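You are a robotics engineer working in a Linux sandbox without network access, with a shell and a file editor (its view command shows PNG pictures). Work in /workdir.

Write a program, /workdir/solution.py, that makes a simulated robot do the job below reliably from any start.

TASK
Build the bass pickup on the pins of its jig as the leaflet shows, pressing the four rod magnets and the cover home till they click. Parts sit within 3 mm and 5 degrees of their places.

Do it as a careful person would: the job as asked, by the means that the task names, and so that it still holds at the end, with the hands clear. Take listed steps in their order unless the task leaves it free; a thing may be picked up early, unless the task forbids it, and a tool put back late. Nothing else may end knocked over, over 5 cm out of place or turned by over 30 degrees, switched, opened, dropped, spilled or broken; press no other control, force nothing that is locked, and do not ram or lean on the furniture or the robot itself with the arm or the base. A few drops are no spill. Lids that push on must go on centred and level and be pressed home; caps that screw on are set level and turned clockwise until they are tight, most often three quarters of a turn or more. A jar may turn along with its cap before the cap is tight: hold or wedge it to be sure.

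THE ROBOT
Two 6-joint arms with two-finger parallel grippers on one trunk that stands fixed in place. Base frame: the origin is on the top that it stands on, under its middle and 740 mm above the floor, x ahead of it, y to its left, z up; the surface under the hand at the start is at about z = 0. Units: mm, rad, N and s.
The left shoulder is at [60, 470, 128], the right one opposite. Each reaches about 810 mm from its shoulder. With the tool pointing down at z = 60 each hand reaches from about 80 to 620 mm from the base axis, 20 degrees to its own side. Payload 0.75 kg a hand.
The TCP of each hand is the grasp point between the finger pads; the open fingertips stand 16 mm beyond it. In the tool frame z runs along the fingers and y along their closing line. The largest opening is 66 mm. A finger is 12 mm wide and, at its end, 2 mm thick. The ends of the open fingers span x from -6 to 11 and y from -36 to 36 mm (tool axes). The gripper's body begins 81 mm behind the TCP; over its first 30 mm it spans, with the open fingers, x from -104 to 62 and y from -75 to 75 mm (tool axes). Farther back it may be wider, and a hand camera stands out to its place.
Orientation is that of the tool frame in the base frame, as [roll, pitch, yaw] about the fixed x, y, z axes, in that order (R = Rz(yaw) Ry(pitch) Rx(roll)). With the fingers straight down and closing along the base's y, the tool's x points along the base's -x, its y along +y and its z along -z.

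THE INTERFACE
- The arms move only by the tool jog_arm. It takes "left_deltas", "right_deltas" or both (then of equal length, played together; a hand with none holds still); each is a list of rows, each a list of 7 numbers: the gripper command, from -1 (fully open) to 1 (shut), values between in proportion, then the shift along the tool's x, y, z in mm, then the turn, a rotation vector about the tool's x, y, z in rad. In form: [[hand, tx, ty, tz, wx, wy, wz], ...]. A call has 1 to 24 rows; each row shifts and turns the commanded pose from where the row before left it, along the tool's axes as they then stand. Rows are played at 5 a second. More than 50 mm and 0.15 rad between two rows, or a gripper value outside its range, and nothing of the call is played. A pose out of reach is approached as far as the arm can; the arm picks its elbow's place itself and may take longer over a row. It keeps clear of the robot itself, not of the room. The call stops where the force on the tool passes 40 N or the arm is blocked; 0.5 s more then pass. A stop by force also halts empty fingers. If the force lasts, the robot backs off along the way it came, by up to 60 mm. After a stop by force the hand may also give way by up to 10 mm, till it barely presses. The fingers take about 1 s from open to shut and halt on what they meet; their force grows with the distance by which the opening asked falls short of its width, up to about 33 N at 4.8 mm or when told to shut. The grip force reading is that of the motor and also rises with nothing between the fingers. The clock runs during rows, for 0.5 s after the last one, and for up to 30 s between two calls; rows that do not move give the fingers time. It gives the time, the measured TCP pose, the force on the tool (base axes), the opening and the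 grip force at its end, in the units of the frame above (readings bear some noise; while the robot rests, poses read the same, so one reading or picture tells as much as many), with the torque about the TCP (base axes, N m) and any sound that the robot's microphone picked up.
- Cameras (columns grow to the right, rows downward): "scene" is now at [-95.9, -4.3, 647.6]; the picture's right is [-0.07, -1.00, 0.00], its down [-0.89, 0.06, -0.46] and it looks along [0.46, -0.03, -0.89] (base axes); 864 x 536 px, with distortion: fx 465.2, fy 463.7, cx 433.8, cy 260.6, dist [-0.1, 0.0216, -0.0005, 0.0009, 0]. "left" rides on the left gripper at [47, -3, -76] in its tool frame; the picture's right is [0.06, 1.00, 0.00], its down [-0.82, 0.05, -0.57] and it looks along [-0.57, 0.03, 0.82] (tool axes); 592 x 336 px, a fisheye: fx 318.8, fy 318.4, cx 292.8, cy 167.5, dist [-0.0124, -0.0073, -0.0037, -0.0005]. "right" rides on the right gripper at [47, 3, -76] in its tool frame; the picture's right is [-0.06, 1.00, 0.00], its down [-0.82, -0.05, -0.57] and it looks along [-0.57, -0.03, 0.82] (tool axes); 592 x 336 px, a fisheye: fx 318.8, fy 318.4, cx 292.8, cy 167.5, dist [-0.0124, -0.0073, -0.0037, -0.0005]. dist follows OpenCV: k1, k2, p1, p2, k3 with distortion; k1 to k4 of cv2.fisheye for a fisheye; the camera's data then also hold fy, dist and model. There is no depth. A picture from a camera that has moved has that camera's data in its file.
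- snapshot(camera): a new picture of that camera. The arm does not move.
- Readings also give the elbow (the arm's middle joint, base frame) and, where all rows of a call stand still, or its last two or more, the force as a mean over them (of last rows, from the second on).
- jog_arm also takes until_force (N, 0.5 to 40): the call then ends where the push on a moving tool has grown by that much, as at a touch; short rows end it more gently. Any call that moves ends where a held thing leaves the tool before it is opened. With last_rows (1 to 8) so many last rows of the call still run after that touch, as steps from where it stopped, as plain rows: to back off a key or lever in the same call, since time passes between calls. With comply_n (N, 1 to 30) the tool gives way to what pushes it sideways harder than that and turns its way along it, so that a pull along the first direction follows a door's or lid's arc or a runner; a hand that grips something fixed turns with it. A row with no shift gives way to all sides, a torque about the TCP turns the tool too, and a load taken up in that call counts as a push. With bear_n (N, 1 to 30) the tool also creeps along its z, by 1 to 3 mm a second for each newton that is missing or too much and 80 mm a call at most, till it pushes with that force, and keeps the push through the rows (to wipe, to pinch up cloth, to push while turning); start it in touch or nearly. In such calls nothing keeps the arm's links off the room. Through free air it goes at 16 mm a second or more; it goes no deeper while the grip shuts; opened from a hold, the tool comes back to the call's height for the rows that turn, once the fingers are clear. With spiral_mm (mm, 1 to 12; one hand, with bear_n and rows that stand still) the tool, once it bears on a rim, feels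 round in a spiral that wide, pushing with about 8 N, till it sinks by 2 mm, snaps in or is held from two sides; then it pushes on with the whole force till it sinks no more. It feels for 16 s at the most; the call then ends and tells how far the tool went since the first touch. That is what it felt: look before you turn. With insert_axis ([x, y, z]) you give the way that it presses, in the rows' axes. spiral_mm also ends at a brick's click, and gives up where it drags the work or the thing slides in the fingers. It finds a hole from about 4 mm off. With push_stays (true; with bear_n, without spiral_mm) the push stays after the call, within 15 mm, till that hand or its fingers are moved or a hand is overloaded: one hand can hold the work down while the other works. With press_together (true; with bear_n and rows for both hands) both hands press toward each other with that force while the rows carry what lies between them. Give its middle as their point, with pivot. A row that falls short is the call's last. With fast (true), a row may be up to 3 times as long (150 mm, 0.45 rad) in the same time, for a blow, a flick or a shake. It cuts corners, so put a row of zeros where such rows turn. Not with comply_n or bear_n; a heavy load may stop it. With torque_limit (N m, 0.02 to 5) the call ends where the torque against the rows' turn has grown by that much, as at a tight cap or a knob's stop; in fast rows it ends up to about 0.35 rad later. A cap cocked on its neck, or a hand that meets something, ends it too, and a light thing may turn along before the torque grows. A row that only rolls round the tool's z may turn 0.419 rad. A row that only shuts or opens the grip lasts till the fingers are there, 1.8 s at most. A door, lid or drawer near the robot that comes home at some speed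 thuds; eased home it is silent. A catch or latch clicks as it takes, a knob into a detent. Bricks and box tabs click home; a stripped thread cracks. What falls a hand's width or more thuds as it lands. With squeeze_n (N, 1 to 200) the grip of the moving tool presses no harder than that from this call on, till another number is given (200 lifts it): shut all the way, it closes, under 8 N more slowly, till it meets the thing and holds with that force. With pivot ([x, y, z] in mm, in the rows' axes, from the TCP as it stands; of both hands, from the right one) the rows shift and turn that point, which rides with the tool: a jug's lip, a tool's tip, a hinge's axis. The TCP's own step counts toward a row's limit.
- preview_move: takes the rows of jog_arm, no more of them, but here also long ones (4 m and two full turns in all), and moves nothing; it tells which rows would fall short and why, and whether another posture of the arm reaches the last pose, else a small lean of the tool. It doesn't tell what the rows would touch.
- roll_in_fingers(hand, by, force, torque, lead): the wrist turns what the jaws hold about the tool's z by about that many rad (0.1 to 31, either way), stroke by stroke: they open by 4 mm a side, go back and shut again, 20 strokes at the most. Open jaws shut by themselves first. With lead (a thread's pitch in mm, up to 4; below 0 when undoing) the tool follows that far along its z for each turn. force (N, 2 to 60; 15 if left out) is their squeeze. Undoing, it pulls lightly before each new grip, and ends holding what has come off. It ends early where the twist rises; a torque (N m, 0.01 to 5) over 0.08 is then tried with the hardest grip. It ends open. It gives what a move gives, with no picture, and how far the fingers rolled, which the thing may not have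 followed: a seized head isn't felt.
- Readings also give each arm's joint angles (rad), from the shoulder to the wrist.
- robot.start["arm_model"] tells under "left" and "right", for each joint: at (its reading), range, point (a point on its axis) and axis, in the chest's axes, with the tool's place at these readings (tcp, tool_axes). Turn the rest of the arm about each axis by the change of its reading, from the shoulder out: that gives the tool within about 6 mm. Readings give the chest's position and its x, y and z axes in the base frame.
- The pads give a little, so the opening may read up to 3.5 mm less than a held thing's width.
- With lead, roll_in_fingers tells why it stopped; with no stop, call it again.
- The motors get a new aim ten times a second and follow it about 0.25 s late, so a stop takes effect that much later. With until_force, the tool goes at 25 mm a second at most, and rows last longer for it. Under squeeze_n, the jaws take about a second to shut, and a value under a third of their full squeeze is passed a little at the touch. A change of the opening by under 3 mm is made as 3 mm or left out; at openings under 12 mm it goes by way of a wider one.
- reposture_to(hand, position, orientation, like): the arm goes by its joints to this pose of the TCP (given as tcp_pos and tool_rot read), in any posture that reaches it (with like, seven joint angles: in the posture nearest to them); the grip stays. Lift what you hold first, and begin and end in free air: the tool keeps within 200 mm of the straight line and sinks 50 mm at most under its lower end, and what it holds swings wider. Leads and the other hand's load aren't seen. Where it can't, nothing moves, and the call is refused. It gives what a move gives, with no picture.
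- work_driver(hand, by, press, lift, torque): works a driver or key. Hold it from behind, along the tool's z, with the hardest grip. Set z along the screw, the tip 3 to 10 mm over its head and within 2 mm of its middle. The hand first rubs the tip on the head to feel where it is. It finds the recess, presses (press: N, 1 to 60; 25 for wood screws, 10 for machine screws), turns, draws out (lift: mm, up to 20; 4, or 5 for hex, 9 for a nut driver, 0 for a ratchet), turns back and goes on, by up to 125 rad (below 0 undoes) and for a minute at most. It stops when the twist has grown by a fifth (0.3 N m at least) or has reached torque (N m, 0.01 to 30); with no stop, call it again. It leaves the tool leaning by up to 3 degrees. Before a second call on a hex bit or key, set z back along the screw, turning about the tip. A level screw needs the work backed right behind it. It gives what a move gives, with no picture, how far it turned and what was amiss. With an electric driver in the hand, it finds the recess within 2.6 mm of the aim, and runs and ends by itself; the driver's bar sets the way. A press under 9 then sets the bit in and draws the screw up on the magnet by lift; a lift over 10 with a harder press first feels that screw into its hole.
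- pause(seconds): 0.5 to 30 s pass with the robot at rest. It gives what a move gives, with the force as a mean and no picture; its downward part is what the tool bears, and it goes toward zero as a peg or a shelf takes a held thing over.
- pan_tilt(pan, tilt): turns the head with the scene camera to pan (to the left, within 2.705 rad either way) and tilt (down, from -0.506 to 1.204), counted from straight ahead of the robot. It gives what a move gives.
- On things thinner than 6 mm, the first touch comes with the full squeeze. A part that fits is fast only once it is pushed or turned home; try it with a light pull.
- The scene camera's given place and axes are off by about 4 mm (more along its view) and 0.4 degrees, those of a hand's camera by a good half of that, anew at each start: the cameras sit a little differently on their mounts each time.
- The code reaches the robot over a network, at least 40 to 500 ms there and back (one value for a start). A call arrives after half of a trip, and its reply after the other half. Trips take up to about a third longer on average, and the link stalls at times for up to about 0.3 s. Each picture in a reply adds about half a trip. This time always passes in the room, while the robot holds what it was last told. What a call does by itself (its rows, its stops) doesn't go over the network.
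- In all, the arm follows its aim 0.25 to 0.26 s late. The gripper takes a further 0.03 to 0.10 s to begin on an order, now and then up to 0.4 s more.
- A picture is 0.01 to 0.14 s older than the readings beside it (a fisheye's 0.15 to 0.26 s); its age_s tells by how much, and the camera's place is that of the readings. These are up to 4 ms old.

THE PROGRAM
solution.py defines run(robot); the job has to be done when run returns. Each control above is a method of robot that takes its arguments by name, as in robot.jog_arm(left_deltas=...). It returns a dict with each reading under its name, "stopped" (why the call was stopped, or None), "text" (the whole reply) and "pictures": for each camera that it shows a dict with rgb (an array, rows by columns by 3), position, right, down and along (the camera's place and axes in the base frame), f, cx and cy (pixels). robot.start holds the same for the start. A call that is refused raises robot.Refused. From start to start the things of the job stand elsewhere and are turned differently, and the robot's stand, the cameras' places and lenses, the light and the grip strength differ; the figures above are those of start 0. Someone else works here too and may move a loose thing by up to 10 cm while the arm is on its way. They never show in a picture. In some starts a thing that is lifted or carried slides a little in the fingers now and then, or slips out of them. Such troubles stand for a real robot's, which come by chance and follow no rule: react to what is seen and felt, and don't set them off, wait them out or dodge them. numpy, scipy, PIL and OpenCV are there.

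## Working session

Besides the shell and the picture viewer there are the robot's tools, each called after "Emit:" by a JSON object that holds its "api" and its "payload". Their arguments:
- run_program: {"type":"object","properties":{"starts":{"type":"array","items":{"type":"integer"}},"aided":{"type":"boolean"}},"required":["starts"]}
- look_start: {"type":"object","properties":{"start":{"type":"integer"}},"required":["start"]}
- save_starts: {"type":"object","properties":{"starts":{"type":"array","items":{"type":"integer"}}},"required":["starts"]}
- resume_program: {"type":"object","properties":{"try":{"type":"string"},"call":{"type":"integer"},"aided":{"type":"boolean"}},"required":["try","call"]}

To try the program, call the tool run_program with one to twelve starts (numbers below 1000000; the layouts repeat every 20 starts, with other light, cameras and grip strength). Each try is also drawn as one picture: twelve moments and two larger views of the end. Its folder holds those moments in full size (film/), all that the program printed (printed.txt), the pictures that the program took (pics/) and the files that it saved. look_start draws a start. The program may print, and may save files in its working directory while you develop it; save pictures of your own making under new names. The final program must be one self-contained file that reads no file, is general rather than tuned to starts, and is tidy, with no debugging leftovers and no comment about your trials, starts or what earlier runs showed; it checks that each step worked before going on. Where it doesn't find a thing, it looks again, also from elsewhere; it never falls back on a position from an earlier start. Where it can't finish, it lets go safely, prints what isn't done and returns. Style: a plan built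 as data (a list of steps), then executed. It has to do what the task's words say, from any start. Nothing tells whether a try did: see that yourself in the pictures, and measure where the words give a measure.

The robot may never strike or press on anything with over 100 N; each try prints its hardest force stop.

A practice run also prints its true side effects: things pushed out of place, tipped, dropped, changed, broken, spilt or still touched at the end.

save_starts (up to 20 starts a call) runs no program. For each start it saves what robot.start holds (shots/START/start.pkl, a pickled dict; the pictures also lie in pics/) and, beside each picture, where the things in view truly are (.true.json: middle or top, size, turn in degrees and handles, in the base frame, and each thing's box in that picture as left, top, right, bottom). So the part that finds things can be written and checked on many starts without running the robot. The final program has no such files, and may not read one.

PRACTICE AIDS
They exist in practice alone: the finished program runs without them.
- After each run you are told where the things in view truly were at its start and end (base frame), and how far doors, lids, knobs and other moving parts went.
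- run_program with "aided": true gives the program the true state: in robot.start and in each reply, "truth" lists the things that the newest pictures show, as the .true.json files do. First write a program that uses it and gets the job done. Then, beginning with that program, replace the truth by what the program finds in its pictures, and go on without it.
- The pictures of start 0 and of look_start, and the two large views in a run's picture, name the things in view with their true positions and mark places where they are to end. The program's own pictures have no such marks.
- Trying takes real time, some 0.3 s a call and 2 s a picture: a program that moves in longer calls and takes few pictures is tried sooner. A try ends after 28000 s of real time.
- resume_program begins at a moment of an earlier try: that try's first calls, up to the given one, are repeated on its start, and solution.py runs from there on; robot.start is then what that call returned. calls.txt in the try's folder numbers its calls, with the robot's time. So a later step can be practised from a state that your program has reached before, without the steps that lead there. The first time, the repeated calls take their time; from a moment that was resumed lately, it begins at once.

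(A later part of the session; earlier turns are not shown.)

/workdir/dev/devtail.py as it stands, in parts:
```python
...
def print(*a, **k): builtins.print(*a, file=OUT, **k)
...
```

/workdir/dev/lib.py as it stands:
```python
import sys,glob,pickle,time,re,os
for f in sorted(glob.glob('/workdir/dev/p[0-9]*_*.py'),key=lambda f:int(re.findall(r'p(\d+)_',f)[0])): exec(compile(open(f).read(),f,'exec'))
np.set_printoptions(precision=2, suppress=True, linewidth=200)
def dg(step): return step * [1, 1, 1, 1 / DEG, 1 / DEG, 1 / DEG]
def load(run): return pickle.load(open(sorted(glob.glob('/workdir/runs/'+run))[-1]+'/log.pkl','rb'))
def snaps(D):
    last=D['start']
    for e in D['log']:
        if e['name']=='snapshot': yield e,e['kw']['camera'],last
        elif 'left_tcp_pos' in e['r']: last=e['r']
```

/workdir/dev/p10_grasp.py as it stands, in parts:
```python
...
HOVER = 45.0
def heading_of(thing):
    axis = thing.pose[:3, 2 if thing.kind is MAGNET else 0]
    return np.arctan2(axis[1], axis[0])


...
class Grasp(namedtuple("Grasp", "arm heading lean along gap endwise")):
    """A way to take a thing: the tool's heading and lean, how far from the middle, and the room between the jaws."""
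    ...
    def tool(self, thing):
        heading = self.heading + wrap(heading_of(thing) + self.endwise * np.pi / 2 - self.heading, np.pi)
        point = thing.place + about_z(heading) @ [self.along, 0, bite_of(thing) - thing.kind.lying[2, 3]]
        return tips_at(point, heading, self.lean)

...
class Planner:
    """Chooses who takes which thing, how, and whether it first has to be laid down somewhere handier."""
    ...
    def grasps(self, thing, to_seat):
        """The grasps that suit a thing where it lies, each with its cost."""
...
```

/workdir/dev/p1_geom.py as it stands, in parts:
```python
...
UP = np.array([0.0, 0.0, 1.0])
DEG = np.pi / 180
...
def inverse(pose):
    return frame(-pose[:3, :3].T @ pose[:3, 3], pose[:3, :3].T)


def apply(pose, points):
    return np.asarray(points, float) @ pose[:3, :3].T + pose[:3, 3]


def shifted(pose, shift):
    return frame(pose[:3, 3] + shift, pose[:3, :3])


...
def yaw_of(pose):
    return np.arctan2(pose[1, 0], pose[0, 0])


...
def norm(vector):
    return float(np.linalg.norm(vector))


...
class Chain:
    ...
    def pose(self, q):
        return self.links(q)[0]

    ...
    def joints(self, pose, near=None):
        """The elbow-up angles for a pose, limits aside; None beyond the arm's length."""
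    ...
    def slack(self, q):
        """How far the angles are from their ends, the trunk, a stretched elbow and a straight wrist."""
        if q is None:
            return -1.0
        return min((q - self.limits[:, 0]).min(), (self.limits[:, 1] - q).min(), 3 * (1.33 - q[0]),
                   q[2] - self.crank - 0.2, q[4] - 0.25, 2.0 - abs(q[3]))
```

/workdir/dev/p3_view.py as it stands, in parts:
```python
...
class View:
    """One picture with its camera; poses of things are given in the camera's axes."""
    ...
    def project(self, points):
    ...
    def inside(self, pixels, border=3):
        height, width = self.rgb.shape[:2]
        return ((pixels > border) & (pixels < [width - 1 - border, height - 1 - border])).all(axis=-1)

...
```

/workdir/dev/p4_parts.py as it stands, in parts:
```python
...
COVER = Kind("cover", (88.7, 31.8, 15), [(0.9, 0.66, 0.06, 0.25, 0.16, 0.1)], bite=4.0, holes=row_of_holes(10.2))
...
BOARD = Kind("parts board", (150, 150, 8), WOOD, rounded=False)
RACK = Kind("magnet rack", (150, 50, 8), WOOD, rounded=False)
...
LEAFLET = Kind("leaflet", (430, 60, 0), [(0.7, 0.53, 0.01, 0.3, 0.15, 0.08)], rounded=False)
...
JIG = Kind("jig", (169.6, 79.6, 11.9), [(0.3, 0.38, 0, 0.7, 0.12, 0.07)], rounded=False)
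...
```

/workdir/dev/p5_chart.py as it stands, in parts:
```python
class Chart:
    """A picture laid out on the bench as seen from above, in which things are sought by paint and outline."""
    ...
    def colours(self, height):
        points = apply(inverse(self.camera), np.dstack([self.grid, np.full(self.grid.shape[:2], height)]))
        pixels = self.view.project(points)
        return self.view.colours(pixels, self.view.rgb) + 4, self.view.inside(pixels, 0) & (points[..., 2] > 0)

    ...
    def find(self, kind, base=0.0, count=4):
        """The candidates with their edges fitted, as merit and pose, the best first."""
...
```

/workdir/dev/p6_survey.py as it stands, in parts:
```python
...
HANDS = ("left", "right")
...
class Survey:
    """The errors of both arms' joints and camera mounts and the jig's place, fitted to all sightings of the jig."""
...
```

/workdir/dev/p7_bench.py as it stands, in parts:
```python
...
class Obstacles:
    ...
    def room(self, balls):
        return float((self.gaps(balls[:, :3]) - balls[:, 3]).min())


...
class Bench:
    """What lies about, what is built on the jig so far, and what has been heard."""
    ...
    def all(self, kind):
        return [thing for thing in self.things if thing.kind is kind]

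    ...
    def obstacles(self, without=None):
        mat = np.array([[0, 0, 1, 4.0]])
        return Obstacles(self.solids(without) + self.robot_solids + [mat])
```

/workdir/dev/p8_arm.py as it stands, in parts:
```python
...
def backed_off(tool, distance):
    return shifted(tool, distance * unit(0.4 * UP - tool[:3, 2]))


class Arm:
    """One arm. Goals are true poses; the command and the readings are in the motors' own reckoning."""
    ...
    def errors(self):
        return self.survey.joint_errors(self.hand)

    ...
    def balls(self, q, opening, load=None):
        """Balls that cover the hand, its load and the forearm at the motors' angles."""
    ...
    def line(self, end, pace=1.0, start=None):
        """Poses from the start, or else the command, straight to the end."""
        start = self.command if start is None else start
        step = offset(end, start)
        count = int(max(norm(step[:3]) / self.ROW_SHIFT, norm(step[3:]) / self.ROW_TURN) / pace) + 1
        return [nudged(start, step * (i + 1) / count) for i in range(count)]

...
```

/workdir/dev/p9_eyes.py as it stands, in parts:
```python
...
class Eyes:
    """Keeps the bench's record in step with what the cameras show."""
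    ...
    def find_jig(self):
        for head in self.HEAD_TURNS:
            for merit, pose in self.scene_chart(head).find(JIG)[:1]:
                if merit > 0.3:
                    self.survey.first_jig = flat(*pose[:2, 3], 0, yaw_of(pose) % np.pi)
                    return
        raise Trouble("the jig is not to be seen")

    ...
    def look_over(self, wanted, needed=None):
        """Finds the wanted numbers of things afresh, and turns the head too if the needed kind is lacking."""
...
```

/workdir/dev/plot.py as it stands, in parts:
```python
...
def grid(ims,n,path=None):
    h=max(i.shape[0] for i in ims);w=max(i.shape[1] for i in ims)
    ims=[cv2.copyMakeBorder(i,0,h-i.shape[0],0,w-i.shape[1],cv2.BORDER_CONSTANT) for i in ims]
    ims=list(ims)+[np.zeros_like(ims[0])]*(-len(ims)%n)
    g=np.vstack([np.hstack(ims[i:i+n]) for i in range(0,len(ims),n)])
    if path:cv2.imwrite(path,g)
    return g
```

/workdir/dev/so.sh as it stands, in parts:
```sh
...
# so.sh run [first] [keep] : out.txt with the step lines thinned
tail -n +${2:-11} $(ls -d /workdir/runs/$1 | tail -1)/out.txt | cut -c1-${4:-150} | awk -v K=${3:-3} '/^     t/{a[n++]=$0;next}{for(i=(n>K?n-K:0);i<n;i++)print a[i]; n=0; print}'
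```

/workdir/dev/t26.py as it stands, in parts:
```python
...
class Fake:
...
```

View /workdir/v/a.png

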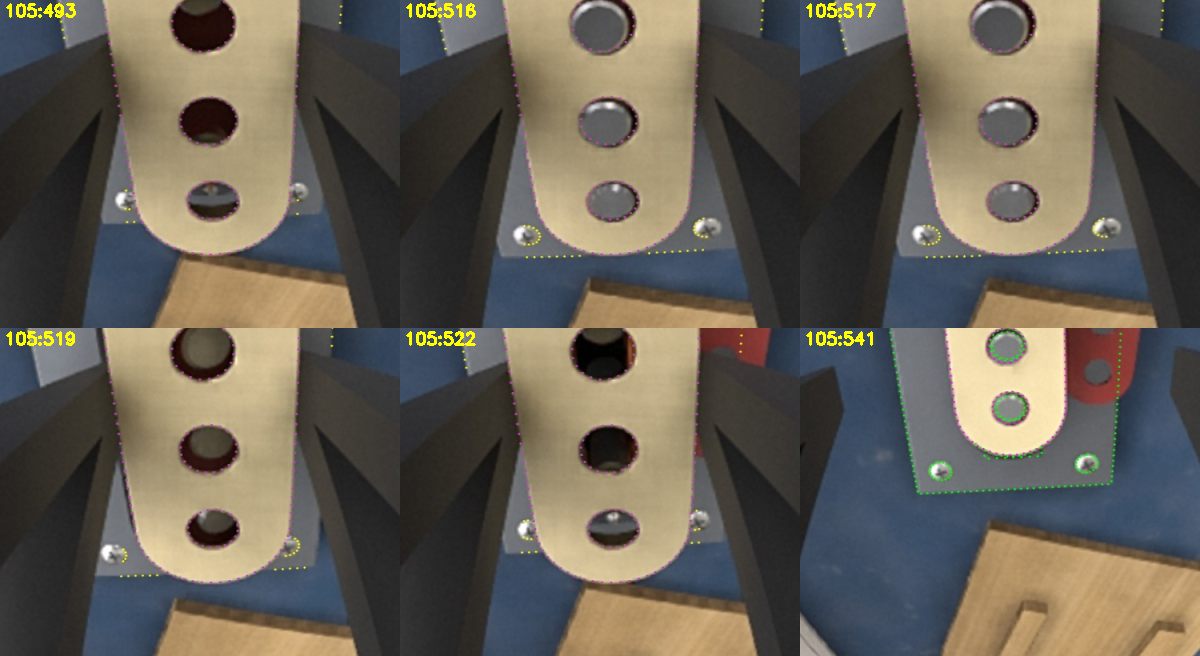

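```bash
cd /workdir/dev; cat > ins.py <<'E'
import sys, glob, re
# ins.py run kind : the lines of each seating from the last aim before the touch on
for d in sorted(glob.glob('/workdir/runs/%s*' % sys.argv[1])):
    try: L = open(d + '/out.txt').read().split('\n')
    except: continue
    on = False; out = []
    for l in L:
        if re.match(r'#\d+ (SEAT|STAGE)', l):
            if out: print(d[-3:], ' | '.join(out))
            out = []; on = 'SEAT ' + sys.argv[2] in l; g = False; lean = re.findall(r' (\w)\w+ h\d+ (l-?\d+)', l)[0]
            continue
        if not on: continue
        if l.startswith('  g '): g = True; out.append(''.join(lean)); continue
        if not g: continue
        l = re.sub(r'\s+', ' ', l).replace('[ ', '[').strip()
        if l.startswith('t '): out.append(l.split(' F[')[0].replace('True', 'T').replace('False', 'F'))
        elif l.startswith('#'): out.append(re.sub(r"[{}']|first touch|heard|:", '', l).replace('  ', ' '))
        elif l.startswith('p '): out.append(l[:4])
        elif l.startswith('c ') and 'False' in l: out.append(l)
        elif l and l[:2] not in ('a ', 's ', 'l ', 'c ') and not l.startswith('done'): out.append(l[-40:])
    if out: print(d[-3:], ' | '.join(out)[:int(sys.argv[3]) if len(sys.argv) > 3 else 400])
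E
for k in cover short coil long; do echo $k; python3 ins.py 030 $k; done; python3 ins.py 030 magnet 200 | cut -c1-200
```

```text
cover
100 ll20 | t T 24 [-0.7 -0.5 2.4 0. -0.1 -0.3] | #516  [0.3, -0.6, -0.4] | #519 snap | p 30 | #521 the arm can "row 1 (row 1 the arm cant take that pose from this posture; short by 0.0 mm and 0.052 rad)"
102 rl-20 | t T 11 [0.7 -0.5 1.5 -0.4 -0.6 0.4] | #502  [-1.3, -0.1, -0.2], pop | #505 snap | p 30
103 rl10 | t T 20 [0.1 0.2 1.9 0.3 1. -0.2] | #476  [0.2, 0.2, -0.1] | #479 snap | p 30
105 rl0 | t T 21 [1.2 -0.4 1.3 0. 0. -0.3] | #515  [-2.6, -1.9, 0.1], pop, pop | #518 pop, pop | t T 13 [0.2 -0.5 9.9 0.2 0.7 0. ] | #536 it sank  [0.2, 1.4, -4.4], snap
106 rl0 | t T 9 [1. -0.5 10.8 0.2 0.2 0.1] | #455  [0.0, 0.7, -5.4] | t T 27 [1.4 -0.5 1.7 -0.1 0.1 0.1] | #490 it sank  [-1.0, -0.6, -2.1], snap
107 rl0 | t T 24 [0.7 -0.2 3.2 0.4 0.5 -0.3] | #602  [0.3, 0.0, 0.0] | #605 snap | p 30
short
100 ll-20 | t T 9 [0.8 0.5 6.4 0.2 -0.1 -0.3] | #460 it sank  [-0.1, 1.2, -5.5]
101 ll10 | #410 r arm so far 89 N | #413 r arm so far 89 N | #414 r arm so far 89 N | #416 r arm so far 89 N | #417 r arm so far 89 N | #419 r arm so far 89 N | #420 r arm so far 89 N | #421 r arm so far 89 N | #422 r arm so far 89 N | #423 r arm so far 89 N | #424 r arm so far 89 N | #425 r arm so far 89 N | #426 r arm so far 89 N | #427 r arm so far 89 N | t T 9 [-1. -0.6 5.9 -0.4 0.3 0.1] | #428 it
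102 ll0 | t T 9 [0.1 0.8 5.1 -0.5 0.5 -0.1] | #380 it sank  [-1.2, -0.4, -4.3], pop | t T 8 [0.3 0.4 -0.8 0.6 -0.4 0.2] | p 12 | t T 8 [0.7 0.2 -0.8 0.3 -0.6 -0.1] | p 12 | #438 snap | t T 8 [0.1 0.2 -0.9 0.1 -0.4 -0. ] | p 12 | t T 10 [0.2 0.8 -1.2 0.8 -0.5 -0.4] | p 12
103 ll10 | t T 14 [-0.9 -0.2 -0.1 -0. -0.1 0.2]
105 ll0 | t T 19 [0.6 0.2 0.3 -0.4 0.4 -0.3]
106 ll0 | t T 14 [0.2 -0.3 3.8 0. -0.2 0.1] | #410 it sank  [-0.2, 1.5, -4.1]
107 ll0 | t T 10 [-0.1 0.3 3.6 0.5 -0.1 0. ] | #546  [0.0, -0.1, -3.8]
coil
100 ll-20 | t T 26 [1.1 0.5 2.7 0.9 -1.1 -0.3] | #417  [-0.4, 1.9, -0.6]
101 rl-20 | #352 r arm so far 89 N | #355 r arm so far 89 N | #356 r arm so far 89 N | #358 r arm so far 89 N | #359 r arm so far 89 N | #361 r arm so far 89 N | #362 r arm so far 89 N | #363 r arm so far 89 N | #364 r arm so far 89 N | #365 r arm so far 89 N | #366 r arm so far 89 N | #367 r arm so far 89 N | #368 r arm so far 89 N | #369 r arm so far 89 N | #370 r arm so far 89 N | #371 r arm so far 89 N | #372 r arm so far 89 N | #373 r arm so far 89 N | #374 r arm so far 89 N | #375 r arm so far 89 N | #376 r arm so far 89 N | #377 r arm so far 89 N | #378 r arm so far 89 N | #379 r arm so far 89 N | #380 r arm so far 89 N | #381 r arm so far 89 N | #382 r arm so far 89 N | #383 r arm so far 89 N | #384 r arm so far 89 N | #385 r arm so far 89 N | #386 r arm so far 89 N | #387 r arm so far 89 N | t T 27 [1.1 -0.4 0.5 -0. -0.1 -0.4] | #389 r arm so far 89 N | #390 r arm so far 89 N | #391 r arm so far 89 N | #392 r arm so far 89 N | #395 r arm so far 89 N | #396 r arm so far 89 N
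102 ll0 | t T 31 [0.7 0.5 0.1 -0.3 0.3 -0.2]
103 rl0 | t T 25 [1.1 -0.2 -0.3 0.9 0.7 -0. ]
105 rl0 | t T 28 [0.9 -0.2 0.6 0.3 0.3 0.1]
106 rl0 | t T 29 [1.1 -0.5 0.2 -0.1 0.6 -0.3]
107 ll30 | e work on the jig is not as it should be | t T 8 [-0.8 -0.7 -0.6 0.4 0.4 -0.2]
107 rl0 | t T 20 [1.3 -0.8 0.4 -0.1 0.3 -0. ]
long
100 ll20 | t T 15 [0.2 0.2 1.8 0.5 -0.4 -0. ]
101 ll10 | t T 15 [-0. -0.2 2. 0.1 -1.1 0. ] | #81  [0.3, 1.4, -2.0]
102 ll0 | t T 8 [-0.5 0.4 8.3 -0.1 0.3 -0.2] | #73 it sank  [-0.8, 0.6, -6.9]
103 ll10 | t T 17 [-0. -0. -0.1 0.3 -0.1 0.1]
104 ll0 | t T 18 [-0. 0. 0.8 -0.3 0.5 0. ]
105 ll0 | t T 16 [0. 0.3 0.7 0. 0.8 0.3]
106 ll10 | t T 24 [-0.3 -0.2 0.5 0.2 -0.9 0.1]
107 ll0 | t T 6 [0.2 0.5 8. 0.1 0.6 -0.1] | #75 it sank  [-0.2, 0.2, -6.9]
100 rl-40 | t T 8 [-0.4 0.3 3. 0.6 0.5 0. ] | #134 it sank  [-0.1, -0.8, -2.0], snap
100 rl-40 | #182 snap | t T 13 [0.1 0.8 1. -0.5 0. -0.3]
100 rl-35 | #262 snap | t T 17 [-0. 0.5 0.1 -0.1 0. -0. ]
100 rl-40 | #355 snap | t T 17 [-0.5 -0.3 -0.6 0. 0.9 -0.4]
101 rl-40 | #128 snap | t T 10 [-0. 0.3 1.1 -0.5 0.3 -0.2]
101 rl-35 | #179 snap | t T 13 [-0.7 0.1 -1.2 -0.1 0.1 0. ]
101 rl-35 | #230 snap | t T 9 [-0.1 0.3 0.4 0.3 0.7 -0.1]
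101 rl-40 | #315 snap | t T 10 [-0.4 0.1 -0.2 0.1 0.6 0.1]
102 rl-40 | #122 snap | t T 12 [-0.7 0.8 1.2 -0.2 0.2 0.1]
102 rl-40 | #172 snap | t T 10 [0.3 0.3 1.1 -0.1 0.2 0. ]
102 ll-40 | t T 9 [0.5 0.2 4.5 -0.4 0.7 -0.2] | #220 it sank  [-0.7, -0.6, -1.7], snap
102 rl-40 | t T 14 [-0.3 0.1 0.7 -0.1 0.4 0. ] | #275 it sank  [0.1, 0.3, -1.0], snap
103 rl-40 | #133 snap | t T 12 [-0.8 0.2 -1.2 -0.2 0.3 -0. ]
103 rl-35 | #180 snap | t T 10 [-0.6 0.1 0.6 0.4 0.5 -0.2]
103 rl-35 | #227 snap | t T 8 [0.3 0.3 0.6 -0.3 0.6 0.2]
103 rl-40 | t T 8 [-1.5 0.2 2.4 0.1 0.2 0.2] | #315 it sank  [0.0, -2.0, -3.1], snap
104 rl-40 | #136 snap | t T 11 [0. -0.4 0.7 0. 0.3 0. ]
104 ll-50 | #203 snap | t T 9 [0.4 -0.3 1.9 0.5 -0. -0.4] | ate: the left hand cannot reach its goal | ate: the left hand cannot reach its goal
104 rl-40 | t T 0 [-1.4 1.1 20.1 0.7 1. 0.3] | #286  [-0.5, -0.2, -1.0] | t T 0 [-2.4 1.7 17.7 0.2 1.1 -0.1] | #294  [0.5, -5.3, -0.5] | t T 0 [0.5 2.3 17.5 0.2 0.6 -0.2] | #302  [-0.3, -2.3, -0.7] | 
104 rl-40 | t T 0 [-1.9 2. 20.5 0.2 0.8 -0.4] | #390  [-0.4, -0.5, -1.4] | t T 0 [-0.8 1.8 18.1 0.2 1. -0.3] | #398  [0.8, -0.6, -1.4] | t T 0 [0.2 0.8 18.7 0.7 0.6 0. ] | #406  [0.3, -0.7, -1.0] | t 
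104 rl-40 | t T 0 [-0.7 0.9 18.5 0.4 0.9 -0. ] | #473  [0.5, 0.1, -1.6] | t T 0 [0.8 1.3 18.4 0.4 0.4 -0.1] | #481  [0.8, -4.2, -2.7] | t T 0 [-0.3 3.8 19. 0.6 0.6 -0.3] | #489  [0.0, -1.2, -1.0] | t 
104 rl-40 | late: the magnet is not seen in the hand | plate onto the magnets, cover pressed on | t T 2 [1.8 0. -0.3 -0.1 -0.4 -0.4]
105 rl-40 | #133 snap | t T 13 [-0.5 -0. -0.5 0.2 0.6 -0. ]
105 rl-35 | t T 11 [-0.4 0.4 0.5 0.2 0.1 0.2] | #187 it sank  [0.3, -0.4, -0.8], snap
105 rl-35 | t T 16 [-0.2 0.4 1.3 -0.2 0.1 -0.1] | #245 it sank  [-0.4, -0.5, -1.1], snap
105 rl-40 | #345 snap | t T 10 [0.1 -0. 0.8 -0. 0.1 0.2]
106 rl-40 | #153 snap | t T 10 [0. 0.3 1.9 0.4 -0.1 0.2]
106 rl-40 | #208 snap | t T 12 [0.2 0.1 0.4 0.6 0.4 0.2]
106 rl-40 | #255 snap | t T 9 [0.2 0.4 0.3 -0.2 -0.2 -0.1]
106 rl-40 | t T 9 [-0. 0.7 2.1 0.3 0.5 -0.2] | #303 it sank  [-0.3, -0.5, -1.6], snap
107 rl-40 | #124 snap | t T 14 [-0.6 0.4 2. -0.1 0.5 -0.1]
107 rl-45 | t T 7 [0.2 0.7 3.1 -0.5 -0. -0. ] | #171 it sank  [-0.1, -0.5, -0.9], snap
107 rl-40 | t T 5 [0.3 0.6 4.9 0.3 0. -0.2] | #255 it sank  [-0.1, -1.1, -3.1], snap
107 rl-40 | t T 9 [-0.2 0.2 2. 1.2 0.6 0.3] | #406 it sank  [0.0, -0.8, -0.9], snap
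```

```bash
cd /workdir/dev; cat > t32.py <<'E'
from lib import *
D = load('030_start101')
for e in D['log']:
    if 327 <= e['n'] <= 340 and e['name'] != 'preview_move':
        r = e['r']
        print(e['n'], e['name'], list(e['kw'])[:1], r.get('right_tcp_pos'), np.array(r.get('right_tool_rot', [0]))*57.3, r.get('right_joint angles'), r.get('right_elbow'))
        if r.get('stopped'): print(r['text'][:900]); print([k for k in r if k not in D['start']])
        if e['name'] == 'jog_arm' and r.get('stopped'): print(np.array(e['kw']['right_deltas']).round(2)[-5:], len(e['kw']['right_deltas']))
E
python3 t32.py; cat ../runs/030_start101/printed.txt | tail -5; ls ../runs/030_start101/film
```

```text
328 jog_arm ['right_deltas'] [550.7, -283.9, 72.1] [178.2   20.4  -33.81] [0.269, 0.906, 0.0, 0.689, 0.251, 1.801, -2.262] [323.1, -397.0, 267.1]
time: 468.8
left_tcp_pos: [282.1, 473.7, 282.8]
left_tool_rot: [-3.115, 0.192, -3.135]
left_ft_force: [-0.4, 0.0, 0.4]
left_wrist_torque: [0.04, 0.0, 0.03]
left_opening: 65.7
left_grip_force: 0.1
left_joint angles: [-0.045, -0.559, 0.0, 1.911, 0.033, 1.599, -0.038]
left_elbow: [-49.0, 465.1, 413.8]
right_tcp_pos: [550.7, -283.9, 72.1]
right_tool_rot: [3.11, 0.356, -0.59]
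right_ft_force: [-10.8, -2.9, -2.3]
right_wrist_torque: [-0.02, -0.05, -0.02]
right_opening: 65.9
right_grip_force: 0.0
right_joint angles: [0.269, 0.906, 0.0, 0.689, 0.251, 1.801, -2.262]
right_elbow: [323.1, -397.0, 267.1]
right joints allow a turn about the tool's z of: [5.236, -0.698]
the right wrist leant on something, up to 89 N
chest position: [0.0, -0.0, 127.8]
chest axes: [[1.0, 0.0004, 0.0], [-0.0004, 1.0, 0.0], [0.0, 0.0, 1.0]]
head pan, tilt: [0.0, 1.052]
hardest press of base, trunk or arm so far: 89 N
stops
["right joints allow a turn about the tool's z of", 'the right wrist leant on something, up to 89 N', 'hardest press of base, trunk or arm so far', 'stops so far', 'stopped in row 22 (right hand)']
[[ -1.    -1.53 -13.03  19.18  -0.02  -0.02  -0.12]
 [ -1.    -0.11 -12.34  20.02  -0.02  -0.02  -0.12]
 [ -1.     1.15 -11.45  20.81  -0.01  -0.02  -0.12]
 [ -1.     2.21 -10.41  21.56  -0.01  -0.02  -0.12]
 [ -1.     0.     0.     0.     0.     0.     0.  ]] 22
329 jog_arm ['right_deltas'] [549.3, -284.6, 74.5] [177.92  20.74 -33.69] [0.269, 0.906, 0.0, 0.684, 0.251, 1.815, -2.262] [323.1, -397.0, 267.1]
330 jog_arm ['right_deltas'] [549.5, -284.5, 74.8] [177.92  20.74 -33.69] [0.269, 0.906, 0.0, 0.682, 0.251, 1.815, -2.262] [323.0, -396.9, 266.0]
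331 jog_arm ['right_deltas'] [551.6, -285.6, 82.3] [177.92  20.91 -33.64] [0.265, 0.925, 0.0, 0.621, 0.257, 1.861, -2.255] [326.0, -397.9, 260.9]
333 jog_arm ['right_deltas'] [284.7, -470.8, 287.5] [ 179.41   11.52 -179.75] [-0.016, -0.553, 0.0, 1.892, 0.016, 1.602, -0.021] [-47.0, -468.1, 415.1]
334 pause ['seconds'] [284.6, -471.0, 287.3] [ 179.41   11.52 -179.81] [-0.017, -0.553, 0.0, 1.894, 0.014, 1.602, -0.021] [-47.0, -468.1, 415.1]
335 snapshot ['camera'] None [0.] None None
339 jog_arm ['right_deltas'] [554.5, -274.1, 59.4] [-179.52   19.48  -32.89] [0.281, 0.902, 0.0, 0.735, 0.264, 1.721, -2.274] [322.1, -394.9, 267.0]
340 snapshot ['camera'] None [0.] None None
00_0s.png
01_35s.png
02_77s.png
03_142s.png
04_194s.png
05_256s.png
06_337s.png
07_447s.png
08_556s.png
09_626s.png
10_642s.png
11_653s.png
```

View /workdir/runs/030_start101/film.png

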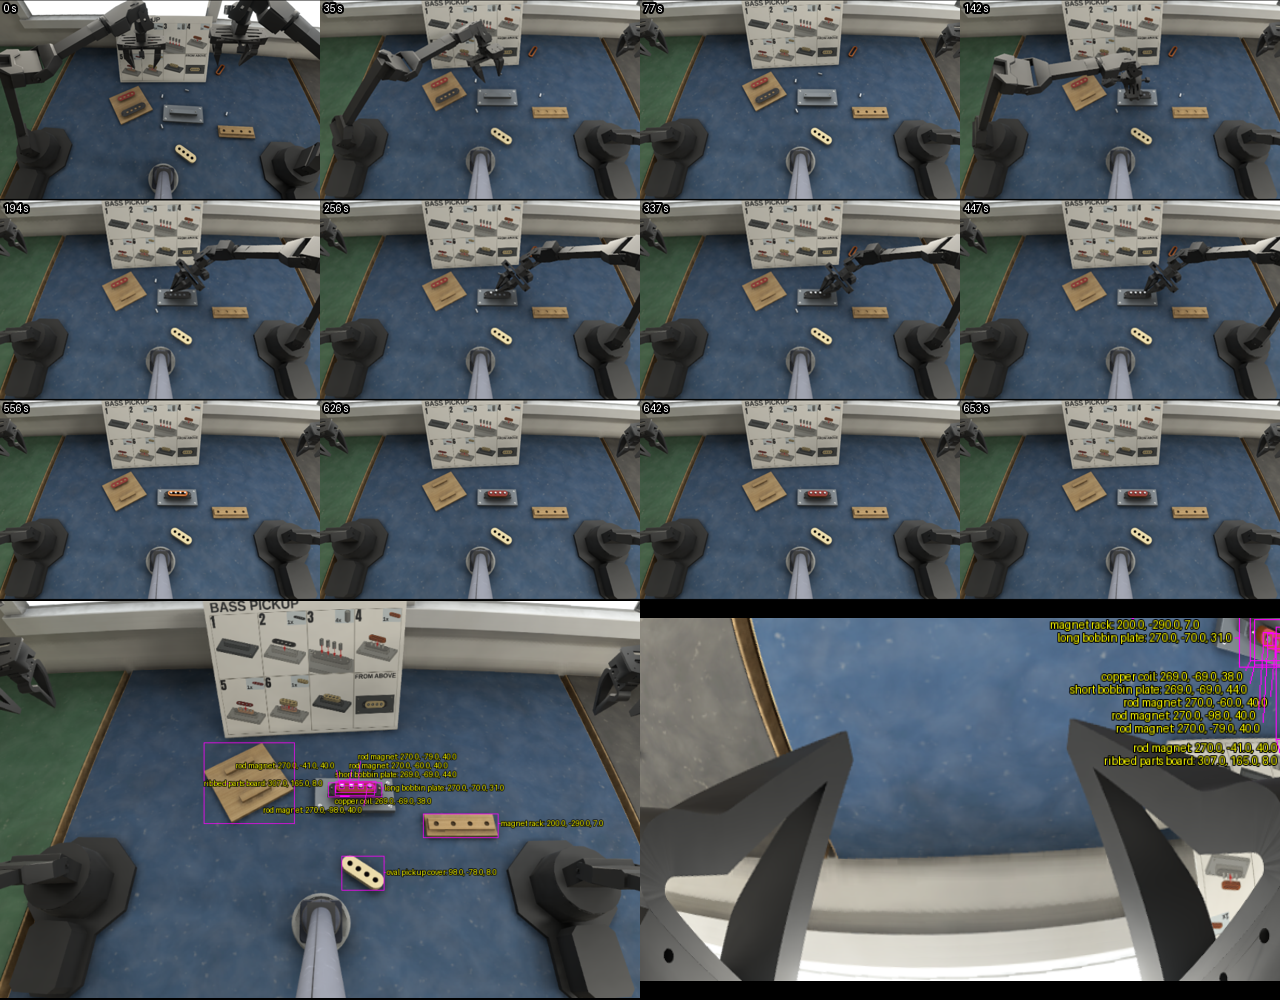

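```bash
cd /workdir/dev; cat > t33.py <<'E'
from lib import *
from plot import grid
D = load('030_start101')
ims = []
for e, cam, last in snaps(D):
    if e['n'] in (335, 340):
        p = e['pics'][cam]; print(e['n'], cam, p['position'], p['along'])
        ims.append(cv2.resize(np.ascontiguousarray(p['rgb'][..., ::-1]), (864, 536 if cam == 'scene' else 490)))
cv2.imwrite('/workdir/v/a.png', np.vstack(ims))
for h in HANDS: p = D['start']['pictures'][h]; print(h, p['position'], p['along'])
E
python3 t33.py
```

```text
335 scene [-93.   -0.  650.1] [ 0.5   0.   -0.87]
340 right [ 611.3 -313.6  114.1] [-0.66  0.48 -0.58]
left [296.4  84.3 299.4] [ 0.56  0.04 -0.82]
right [ 261.3 -172.6  367.3] [ 0.57 -0.04 -0.82]
```

View /workdir/v/a.png

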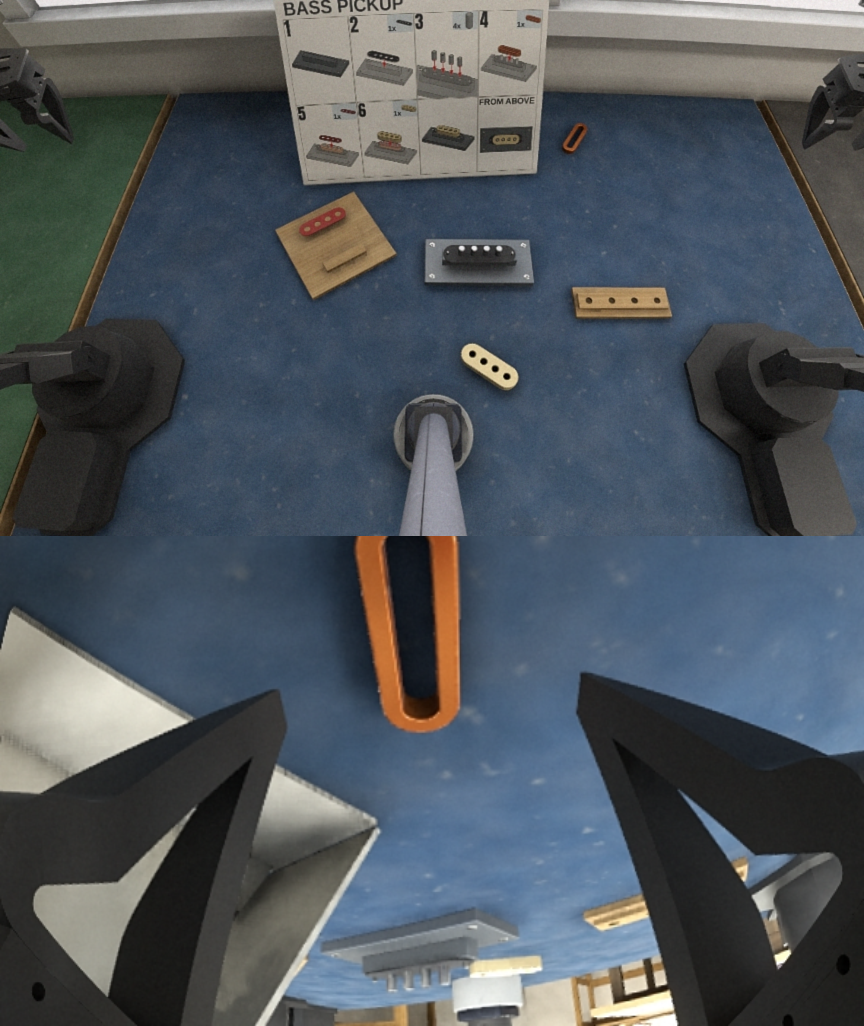

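```bash
cd /workdir/dev; ls /workdir/shots | tr '\n' ' '; cat > t34.py <<'E'
from lib import *
import sys
# plane sweep in x-z relative to the jig: edges of things that run along y
files = sorted(glob.glob('/workdir/shots/*/start.pkl'))
import json
X, Z = np.meshgrid(np.arange(300, 640, 1.0), np.arange(-20, 340, 1.0))
def edge_map(view, jx):
    out = []
    for y in np.r_[np.arange(-560, -260, 20), np.arange(300, 560, 20)]:
        P = np.dstack([X + jx, np.full(X.shape, y), Z]); pc = apply(inverse(view.pose), P); px = view.project(pc)
        c = view.colours(px).sum(axis=2); ok = view.inside(px) & (pc[..., 2] > 0)
        d = cv2.GaussianBlur(np.log(c + 10), (0, 0), 1.5); gz, gx = np.gradient(d)
        out.append(np.where(ok, np.hypot(gx, gz), np.nan))
    return np.nanmedian(out, axis=0)
import warnings; warnings.simplefilter('ignore')
acc = {'scene': [], 'hand': []}
for f in files[:20]:
    S = pickle.load(open(f, 'rb'))
    v = View(S['pictures']['scene']); m, pose = Chart(v, Eyes.BOUNDS).find(JIG)[0]
    if m < 0.5: continue
    jx = round((pose[0, 3] - 20) / 50) * 50 + 20
    print(f.split('/')[-2], jx, round(pose[1, 3]), end=' | ')
    acc['scene'].append(edge_map(v, jx))
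    for h in HANDS: acc['hand'].append(edge_map(View(S['pictures'][h]), jx))
a, b = [np.nan_to_num(np.nanmean(np.minimum(acc[k], 0.05), axis=0)) / 0.04 * 255 for k in acc]
im = np.clip(np.dstack([b, b, a]), 0, 255).astype(np.uint8)[::-1]
im = cv2.resize(im, None, fx=2.5, fy=2.5)
for x in range(300, 640, 50): cv2.putText(im, str(x), (int((x - 300) * 2.5), 890), 0, 0.5, (0, 255, 255)); cv2.line(im, (int((x - 300) * 2.5), 860), (int((x - 300) * 2.5), 900), (0, 255, 255))
for z in range(0, 340, 50): cv2.putText(im, '-' + str(z), (0, int((339 - z) * 2.5) + 4), 0, 0.5, (0, 255, 255))
cv2.imwrite('/workdir/v/a.png', im)
E
python3 t34.py
```

```text
0 1 10 11 12 13 14 15 16 17 18 19 2 3 4 5 6 7 8 9 0 370 -77 | 1 270 -71 | 10 270 36 | 11 320 -28 | 12 270 30 | 13 370 -75 | 14 320 -25 | 15 270 -20 | 16 320 -15 | 17 370 30 | 18 320 -12 | 19 320 -71 | 2 370 86 | 3 270 -73 | 4 320 29 | 5 220 24 | 6 220 -20 | 7 270 30 | 8 320 -14 | 9 370 -67 | 
```

View /workdir/v/a.png

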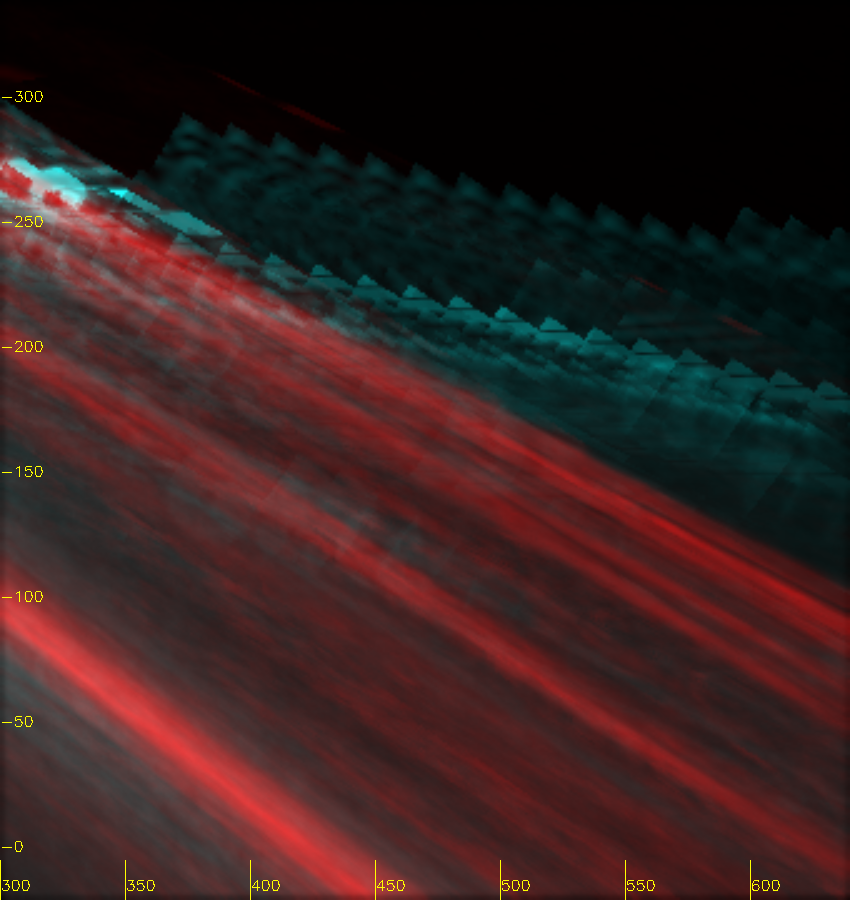

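```bash
cd /workdir/dev; cat > t35.py <<'E'
from lib import *
import sys, warnings; warnings.simplefilter('ignore')
D = load(sys.argv[1]); x0 = float(sys.argv[2])
views = [(View(D['start']['pictures'][k]), k) for k in ('scene', 'left', 'right')]
for e, cam, last in snaps(D):
    p = e['pics'][cam]
    if cam != 'scene' and p['along'][0] > 0.75 and p['along'][2] > -0.6 and len(views) < 9 and all(norm(v.pose[:3, 3] - p['position']) > 50 for v, _ in views): views.append((View(p), str(e['n'])))
Y, Z = np.meshgrid(np.arange(-600, 600, 2.0), np.arange(330, -20, -2.0))
ims = []
for v, k in views:
    P = np.dstack([np.full(Y.shape, x0), -Y, Z]); pc = apply(inverse(v.pose), P); px = v.project(pc)
    c = v.colours(px) * (v.inside(px) & (pc[..., 2] > 0))[..., None]
    im = np.ascontiguousarray(c[..., ::-1].astype(np.uint8))
    for z in range(0, 330, 50): cv2.putText(im, '-%d' % z, (0, (330 - z) // 2 + 3), 0, 0.35, (0, 255, 255))
    cv2.putText(im, '%s %s' % (k, v.pose[[0, 2], 3].round()), (200, 14), 0, 0.5, (0, 255, 255)); ims.append(im)
from plot import grid
grid(ims, 2, '/workdir/v/a.png')
E
python3 t35.py 030_start101 680
```

```text
(no output)
```

View /workdir/v/a.png

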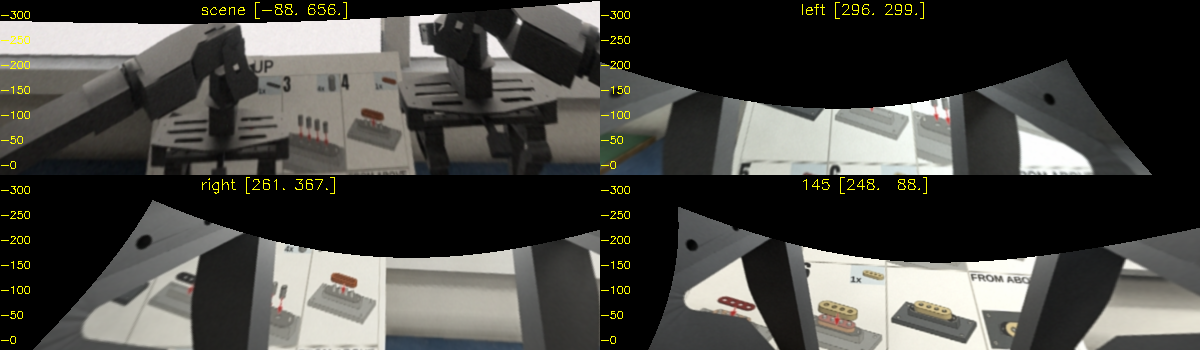

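```bash
cd /workdir/dev; cat > t36.py <<'E'
from lib import *
import sys, warnings; warnings.simplefilter('ignore')
D = load(sys.argv[1]); x0 = float(sys.argv[2]); ns = list(map(int, sys.argv[3:]))
views = [(View(D['start']['pictures'][k]), k) for k in ('right',)]
for e, cam, last in snaps(D):
    if e['n'] in ns: views.append((View(e['pics'][cam]), str(e['n'])))
Y, Z = np.meshgrid(np.arange(180, 560, 1.0), np.arange(260, -20, -0.6))
ims = []
for v, k in views:
    P = np.dstack([np.full(Y.shape, x0), -Y, Z]); pc = apply(inverse(v.pose), P); px = v.project(pc)
    c = v.colours(px) * (v.inside(px) & (pc[..., 2] > 0))[..., None]
    im = np.ascontiguousarray(c[..., ::-1].astype(np.uint8))
    for z in range(0, 260, 20): cv2.putText(im, '-%d' % z, (0, int((260 - z) / 0.6) + 3), 0, 0.4, (0, 0, 255))
    cv2.putText(im, '%s %s' % (k, v.pose[[0, 2], 3].round()), (100, 14), 0, 0.5, (0, 255, 255)); ims.append(im)
from plot import grid
grid(ims, 3, '/workdir/v/a.png')
E
python3 t36.py 030_start101 680 145 335
```

```text
(no output)
```

View /workdir/v/a.png

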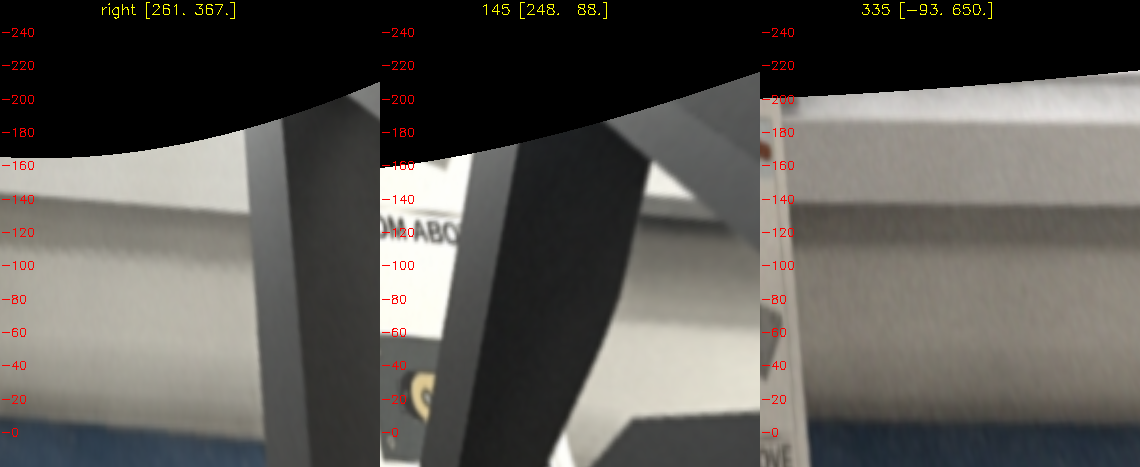

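```bash
cd /workdir/dev; cat > t37.py <<'E'
from lib import *
D = load('030_start101')
n = 0
for e in D['log']:
    if e['n'] > 432 and e['name'] == 'preview_move':
        print(e['n'], list(e['kw']), e['r']['text'][:300].replace('\n', ' | ')); n += 1
        if n > 8: break
print([(e['n'], e['name']) for e in D['log'] if e['n'] > 432])
E
python3 t37.py; cat t26.py
```

```text
435 ['left_deltas'] every row is in reach
[(433, 'jog_arm'), (434, 'snapshot'), (435, 'preview_move'), (436, 'jog_arm'), (437, 'pause'), (438, 'snapshot'), (439, 'pause'), (440, 'snapshot'), (441, 'pause'), (442, 'snapshot'), (443, 'pause'), (444, 'snapshot'), (445, 'pause'), (446, 'snapshot'), (447, 'pause'), (448, 'snapshot'), (449, 'pause'), (450, 'snapshot'), (451, 'pause'), (452, 'snapshot')]
from lib import *
def scenes():
    for f in sorted(glob.glob('/workdir/runs/01[01]_*'),key=lambda f:int(f.split('start')[1])):
        D=pickle.load(open(f+'/log.pkl','rb')); e=[e for e in D['log'] if 'pic' in e][0]
        s=int(f.split('start')[1]); yield s,pickle.load(open('/workdir/shots/%d/start.pkl'%(s%20),'rb')),e['pic'],e['truth']
class Fake:
    def __init__(s,start,pic): s.start=start;s.pic=pic
    def pan_tilt(s,**k): pass
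    def pause(s,**k): pass
    def snapshot(s,camera): return {'pictures':{'scene':s.pic}}
NM={LONG_PLATE:'long bobbin plate',SHORT_PLATE:'short bobbin plate',COIL:'copper coil',COVER:'oval pickup cover',BOARD:'ribbed parts board',RACK:'magnet rack',MAGNET:'rod magnet'}
def world(st,pic):
    R=Fake(st,pic);S=Survey(st);B=Bench(S);E=Eyes(R,B);E.find_jig()
    E.look_over({LEAFLET:1,BOARD:1,RACK:1,LONG_PLATE:1,SHORT_PLATE:1,COIL:1,COVER:1,MAGNET:4})
    return S,B,E,Planner([Arm(R,h,B) for h in HANDS],B)
if __name__=='__main__':
  for s,st,pic,tr in scenes():
    if len(sys.argv)>1 and str(s) not in sys.argv[1:]: continue
    t0=time.time();S,B,E,P=world(st,pic);o='%d'%s
    for t in B.things:
        if t.kind in NM:
            e=min(norm(t.place[:2]-x['centre'][:2]) for x in tr if x['name']==NM[t.kind])
            if e>16: o+=' !%s %.0f'%(t.kind.name,e)
    if len(B.things)<11: o+=' !only %d'%len(B.things)
    t1=time.time()
    for kind,x,z in [(LONG_PLATE,0,30)]+[(MAGNET,x,39.5) for x in HOLES[::-1]]+[(COIL,0,32),(SHORT_PLATE,0,43),(COVER,0,32)]:
        seat=flat(x,0,z,0);m=P.direct_moves(B.all(kind),seat,{});tag=''
        if not m: m=P.staging_moves(B.all(kind),seat);tag='*'
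        if m:
            m=m[0];o+=' |%s%s%+.0f %.1f'%(tag,m.grasp.arm.hand[0],m.grasp.lean/DEG,m.cost)+(' y%.0f'%(yaw_of(m.goal)/DEG) if kind is MAGNET and not tag else '');B.things.remove(m.thing)
        else: o+=' |NONE %s'%[t.place[:2].round() for t in B.all(kind)]
        B.built.append(Thing(kind,seat))
    print(o,'%.0fs %.0fs'%(t1-t0,time.time()-t1))
```

```bash
cd /workdir/dev; cat > t38.py <<'E'
from lib import *
from t26 import Fake
D = load('030_start101')
pic = [e for e in D['log'] if e['n'] == 438][0]['pics']['scene']
R = Fake(D['start'], pic); S = Survey(D['start']); B = Bench(S); E = Eyes(R, B); E.find_jig()
E.look_over({LEAFLET: 1, BOARD: 1, RACK: 1, COVER: 1})
for t in B.things: print(t.kind.name, t.place, yaw_of(t.pose) / DEG)
P = Planner([Arm(R, h, B) for h in HANDS], B)
sc = np.r_[np.ones(6) / DEG, 1, 1, 1, np.ones(3) / DEG]
for err in (0, 1):
    S.errors[:24] = err * np.r_[np.array([-1.1, -0.1, -0.1, 3.1, 0.9, 3.6, -1.8, -0.4, -1.2, 0, 0, -0.1]) / sc, np.array([-0.3, 0.1, 0., -0.7, 2.2, -1.1, -0.4, 0.9, 1.3, 0, 0, 0]) / sc]
    t = B.all(COVER)[0]; ob = B.obstacles(t)
    print([(round(c, 1), g.arm.hand, round(g.heading / DEG), round(g.lean / DEG)) for c, g in P.grasps(t, True)])
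for arm in P.arms:
  for quarter in (0, 2):
    for lean in (-40, -20, 0, 20, 40):
        g = Grasp(arm, heading_of(t) + quarter * np.pi / 2, lean * DEG, 0, 14, 0); tool = g.tool(t)
        o = []
        for p in (shifted(tool, 3 * UP), backed_off(tool, HOVER)):
            q = arm.chain.joints(p); o += [round(arm.chain.slack(q), 2), round(ob.room(arm.balls(q, 46)))]
        print(arm.hand, round(g.heading / DEG), lean, o, q)
E
python3 t38.py
```

```text
leaflet [480.66  29.67  -0.04] -86.46583577740344
parts board [310.63 165.23   0.05] 32.43343471489832
magnet rack [ 200.13 -291.13    0.01] 89.3145469391095
cover [ 99.61 -77.99   0.  ] 54.92644373888396
[(np.float64(2.0), 'left', 55, 40)]
[]Traceback (most recent call last):
  File "/workdir/dev/t38.py", line 20, in <module>
    q = arm.chain.joints(p); o += [round(arm.chain.slack(q), 2), round(ob.room(arm.balls(q, 46)))]
                                                                               ~~~~~~~~~^^^^^^^
  File "/workdir/dev/p8_arm.py", line 68, in balls
    pose, _, points = self.chain.links(q + self.errors)
                                       ~~^~~~~~~~~~~~~
TypeError: unsupported operand type(s) for +: 'NoneType' and 'float'
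```

```bash
cd /workdir/dev; sed -i 's/o += \[round(arm.chain.slack(q), 2), round(ob.room(arm.balls(q, 46)))\]/o += [float(round(arm.chain.slack(q), 2)), round(ob.room(arm.balls(q, 46)))] if q is not None else []/' t38.py; python3 t38.py | tail -20; python3 - <<'E'
import pickle, numpy as np
S = pickle.load(open('/workdir/shots/1/start.pkl','rb')); print(S['arm_model']['left']['range'])
E
```

```text
left 55 -40 [] None
left 55 -20 [] None
left 55 0 [-0.49, 10, -0.49, 15] [ 1.49  0.76  0.95 -0.    1.44  2.45]
left 55 20 [-0.22, 11, -0.18, 20] [1.39 0.54 1.38 0.3  0.99 2.21]
left 55 40 [0.08, 14, 0.19, 31] [1.27 0.45 1.69 0.87 0.73 1.64]
left 235 -40 [0.05, 14, 0.16, 29] [ 1.28  0.46  1.67  0.85  0.74 -1.47]
left 235 -20 [-0.25, 11, -0.2, 21] [ 1.4   0.55  1.35  0.29  1.   -0.91]
left 235 0 [-0.52, 9, -0.52, 15] [ 1.5   0.78  0.9   0.    1.46 -0.68]
left 235 20 [] None
left 235 40 [] None
right 55 -40 [-1.1, 10, -1.27, 33] [ 1.75  0.    2.36 -1.13  0.53  1.73]
right 55 -20 [-0.71, 7, -0.77, 18] [ 1.59  0.07  2.1  -0.31  0.71  0.84]
right 55 0 [-0.41, 8, -0.41, 18] [ 1.47  0.25  1.81 -0.    1.09  0.51]
right 55 20 [-0.19, 11, -0.16, 19] [1.38 0.48 1.48 0.14 1.5  0.39]
right 55 40 [-0.03, 13, 0.02, 27] [1.32 0.78 1.1  0.25 1.92 0.37]
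right 235 -40 [-0.04, 11, 0.01, 28] [ 1.33  0.75  1.13  0.25  1.91 -2.77]
right 235 -20 [-0.2, 11, -0.17, 18] [ 1.39  0.46  1.51  0.14  1.49 -2.75]
right 235 0 [-0.43, 8, -0.43, 18] [ 1.47  0.23  1.83  0.    1.08 -2.63]
right 235 20 [-0.74, 7, -0.8, 18] [ 1.6   0.06  2.12 -0.32  0.7  -2.28]
right 235 40 [-1.14, 11, -1.31, 32] [ 1.77  0.    2.38 -1.16  0.53 -1.37]
[[-3.05433, 3.05433], [-1.81514, 1.22173], [0.0, 0.0], [0.03491, 3.10669], [-3.05433, 3.05433], [-1.8326, 2.19911], [-3.05433, 3.05433]]
```

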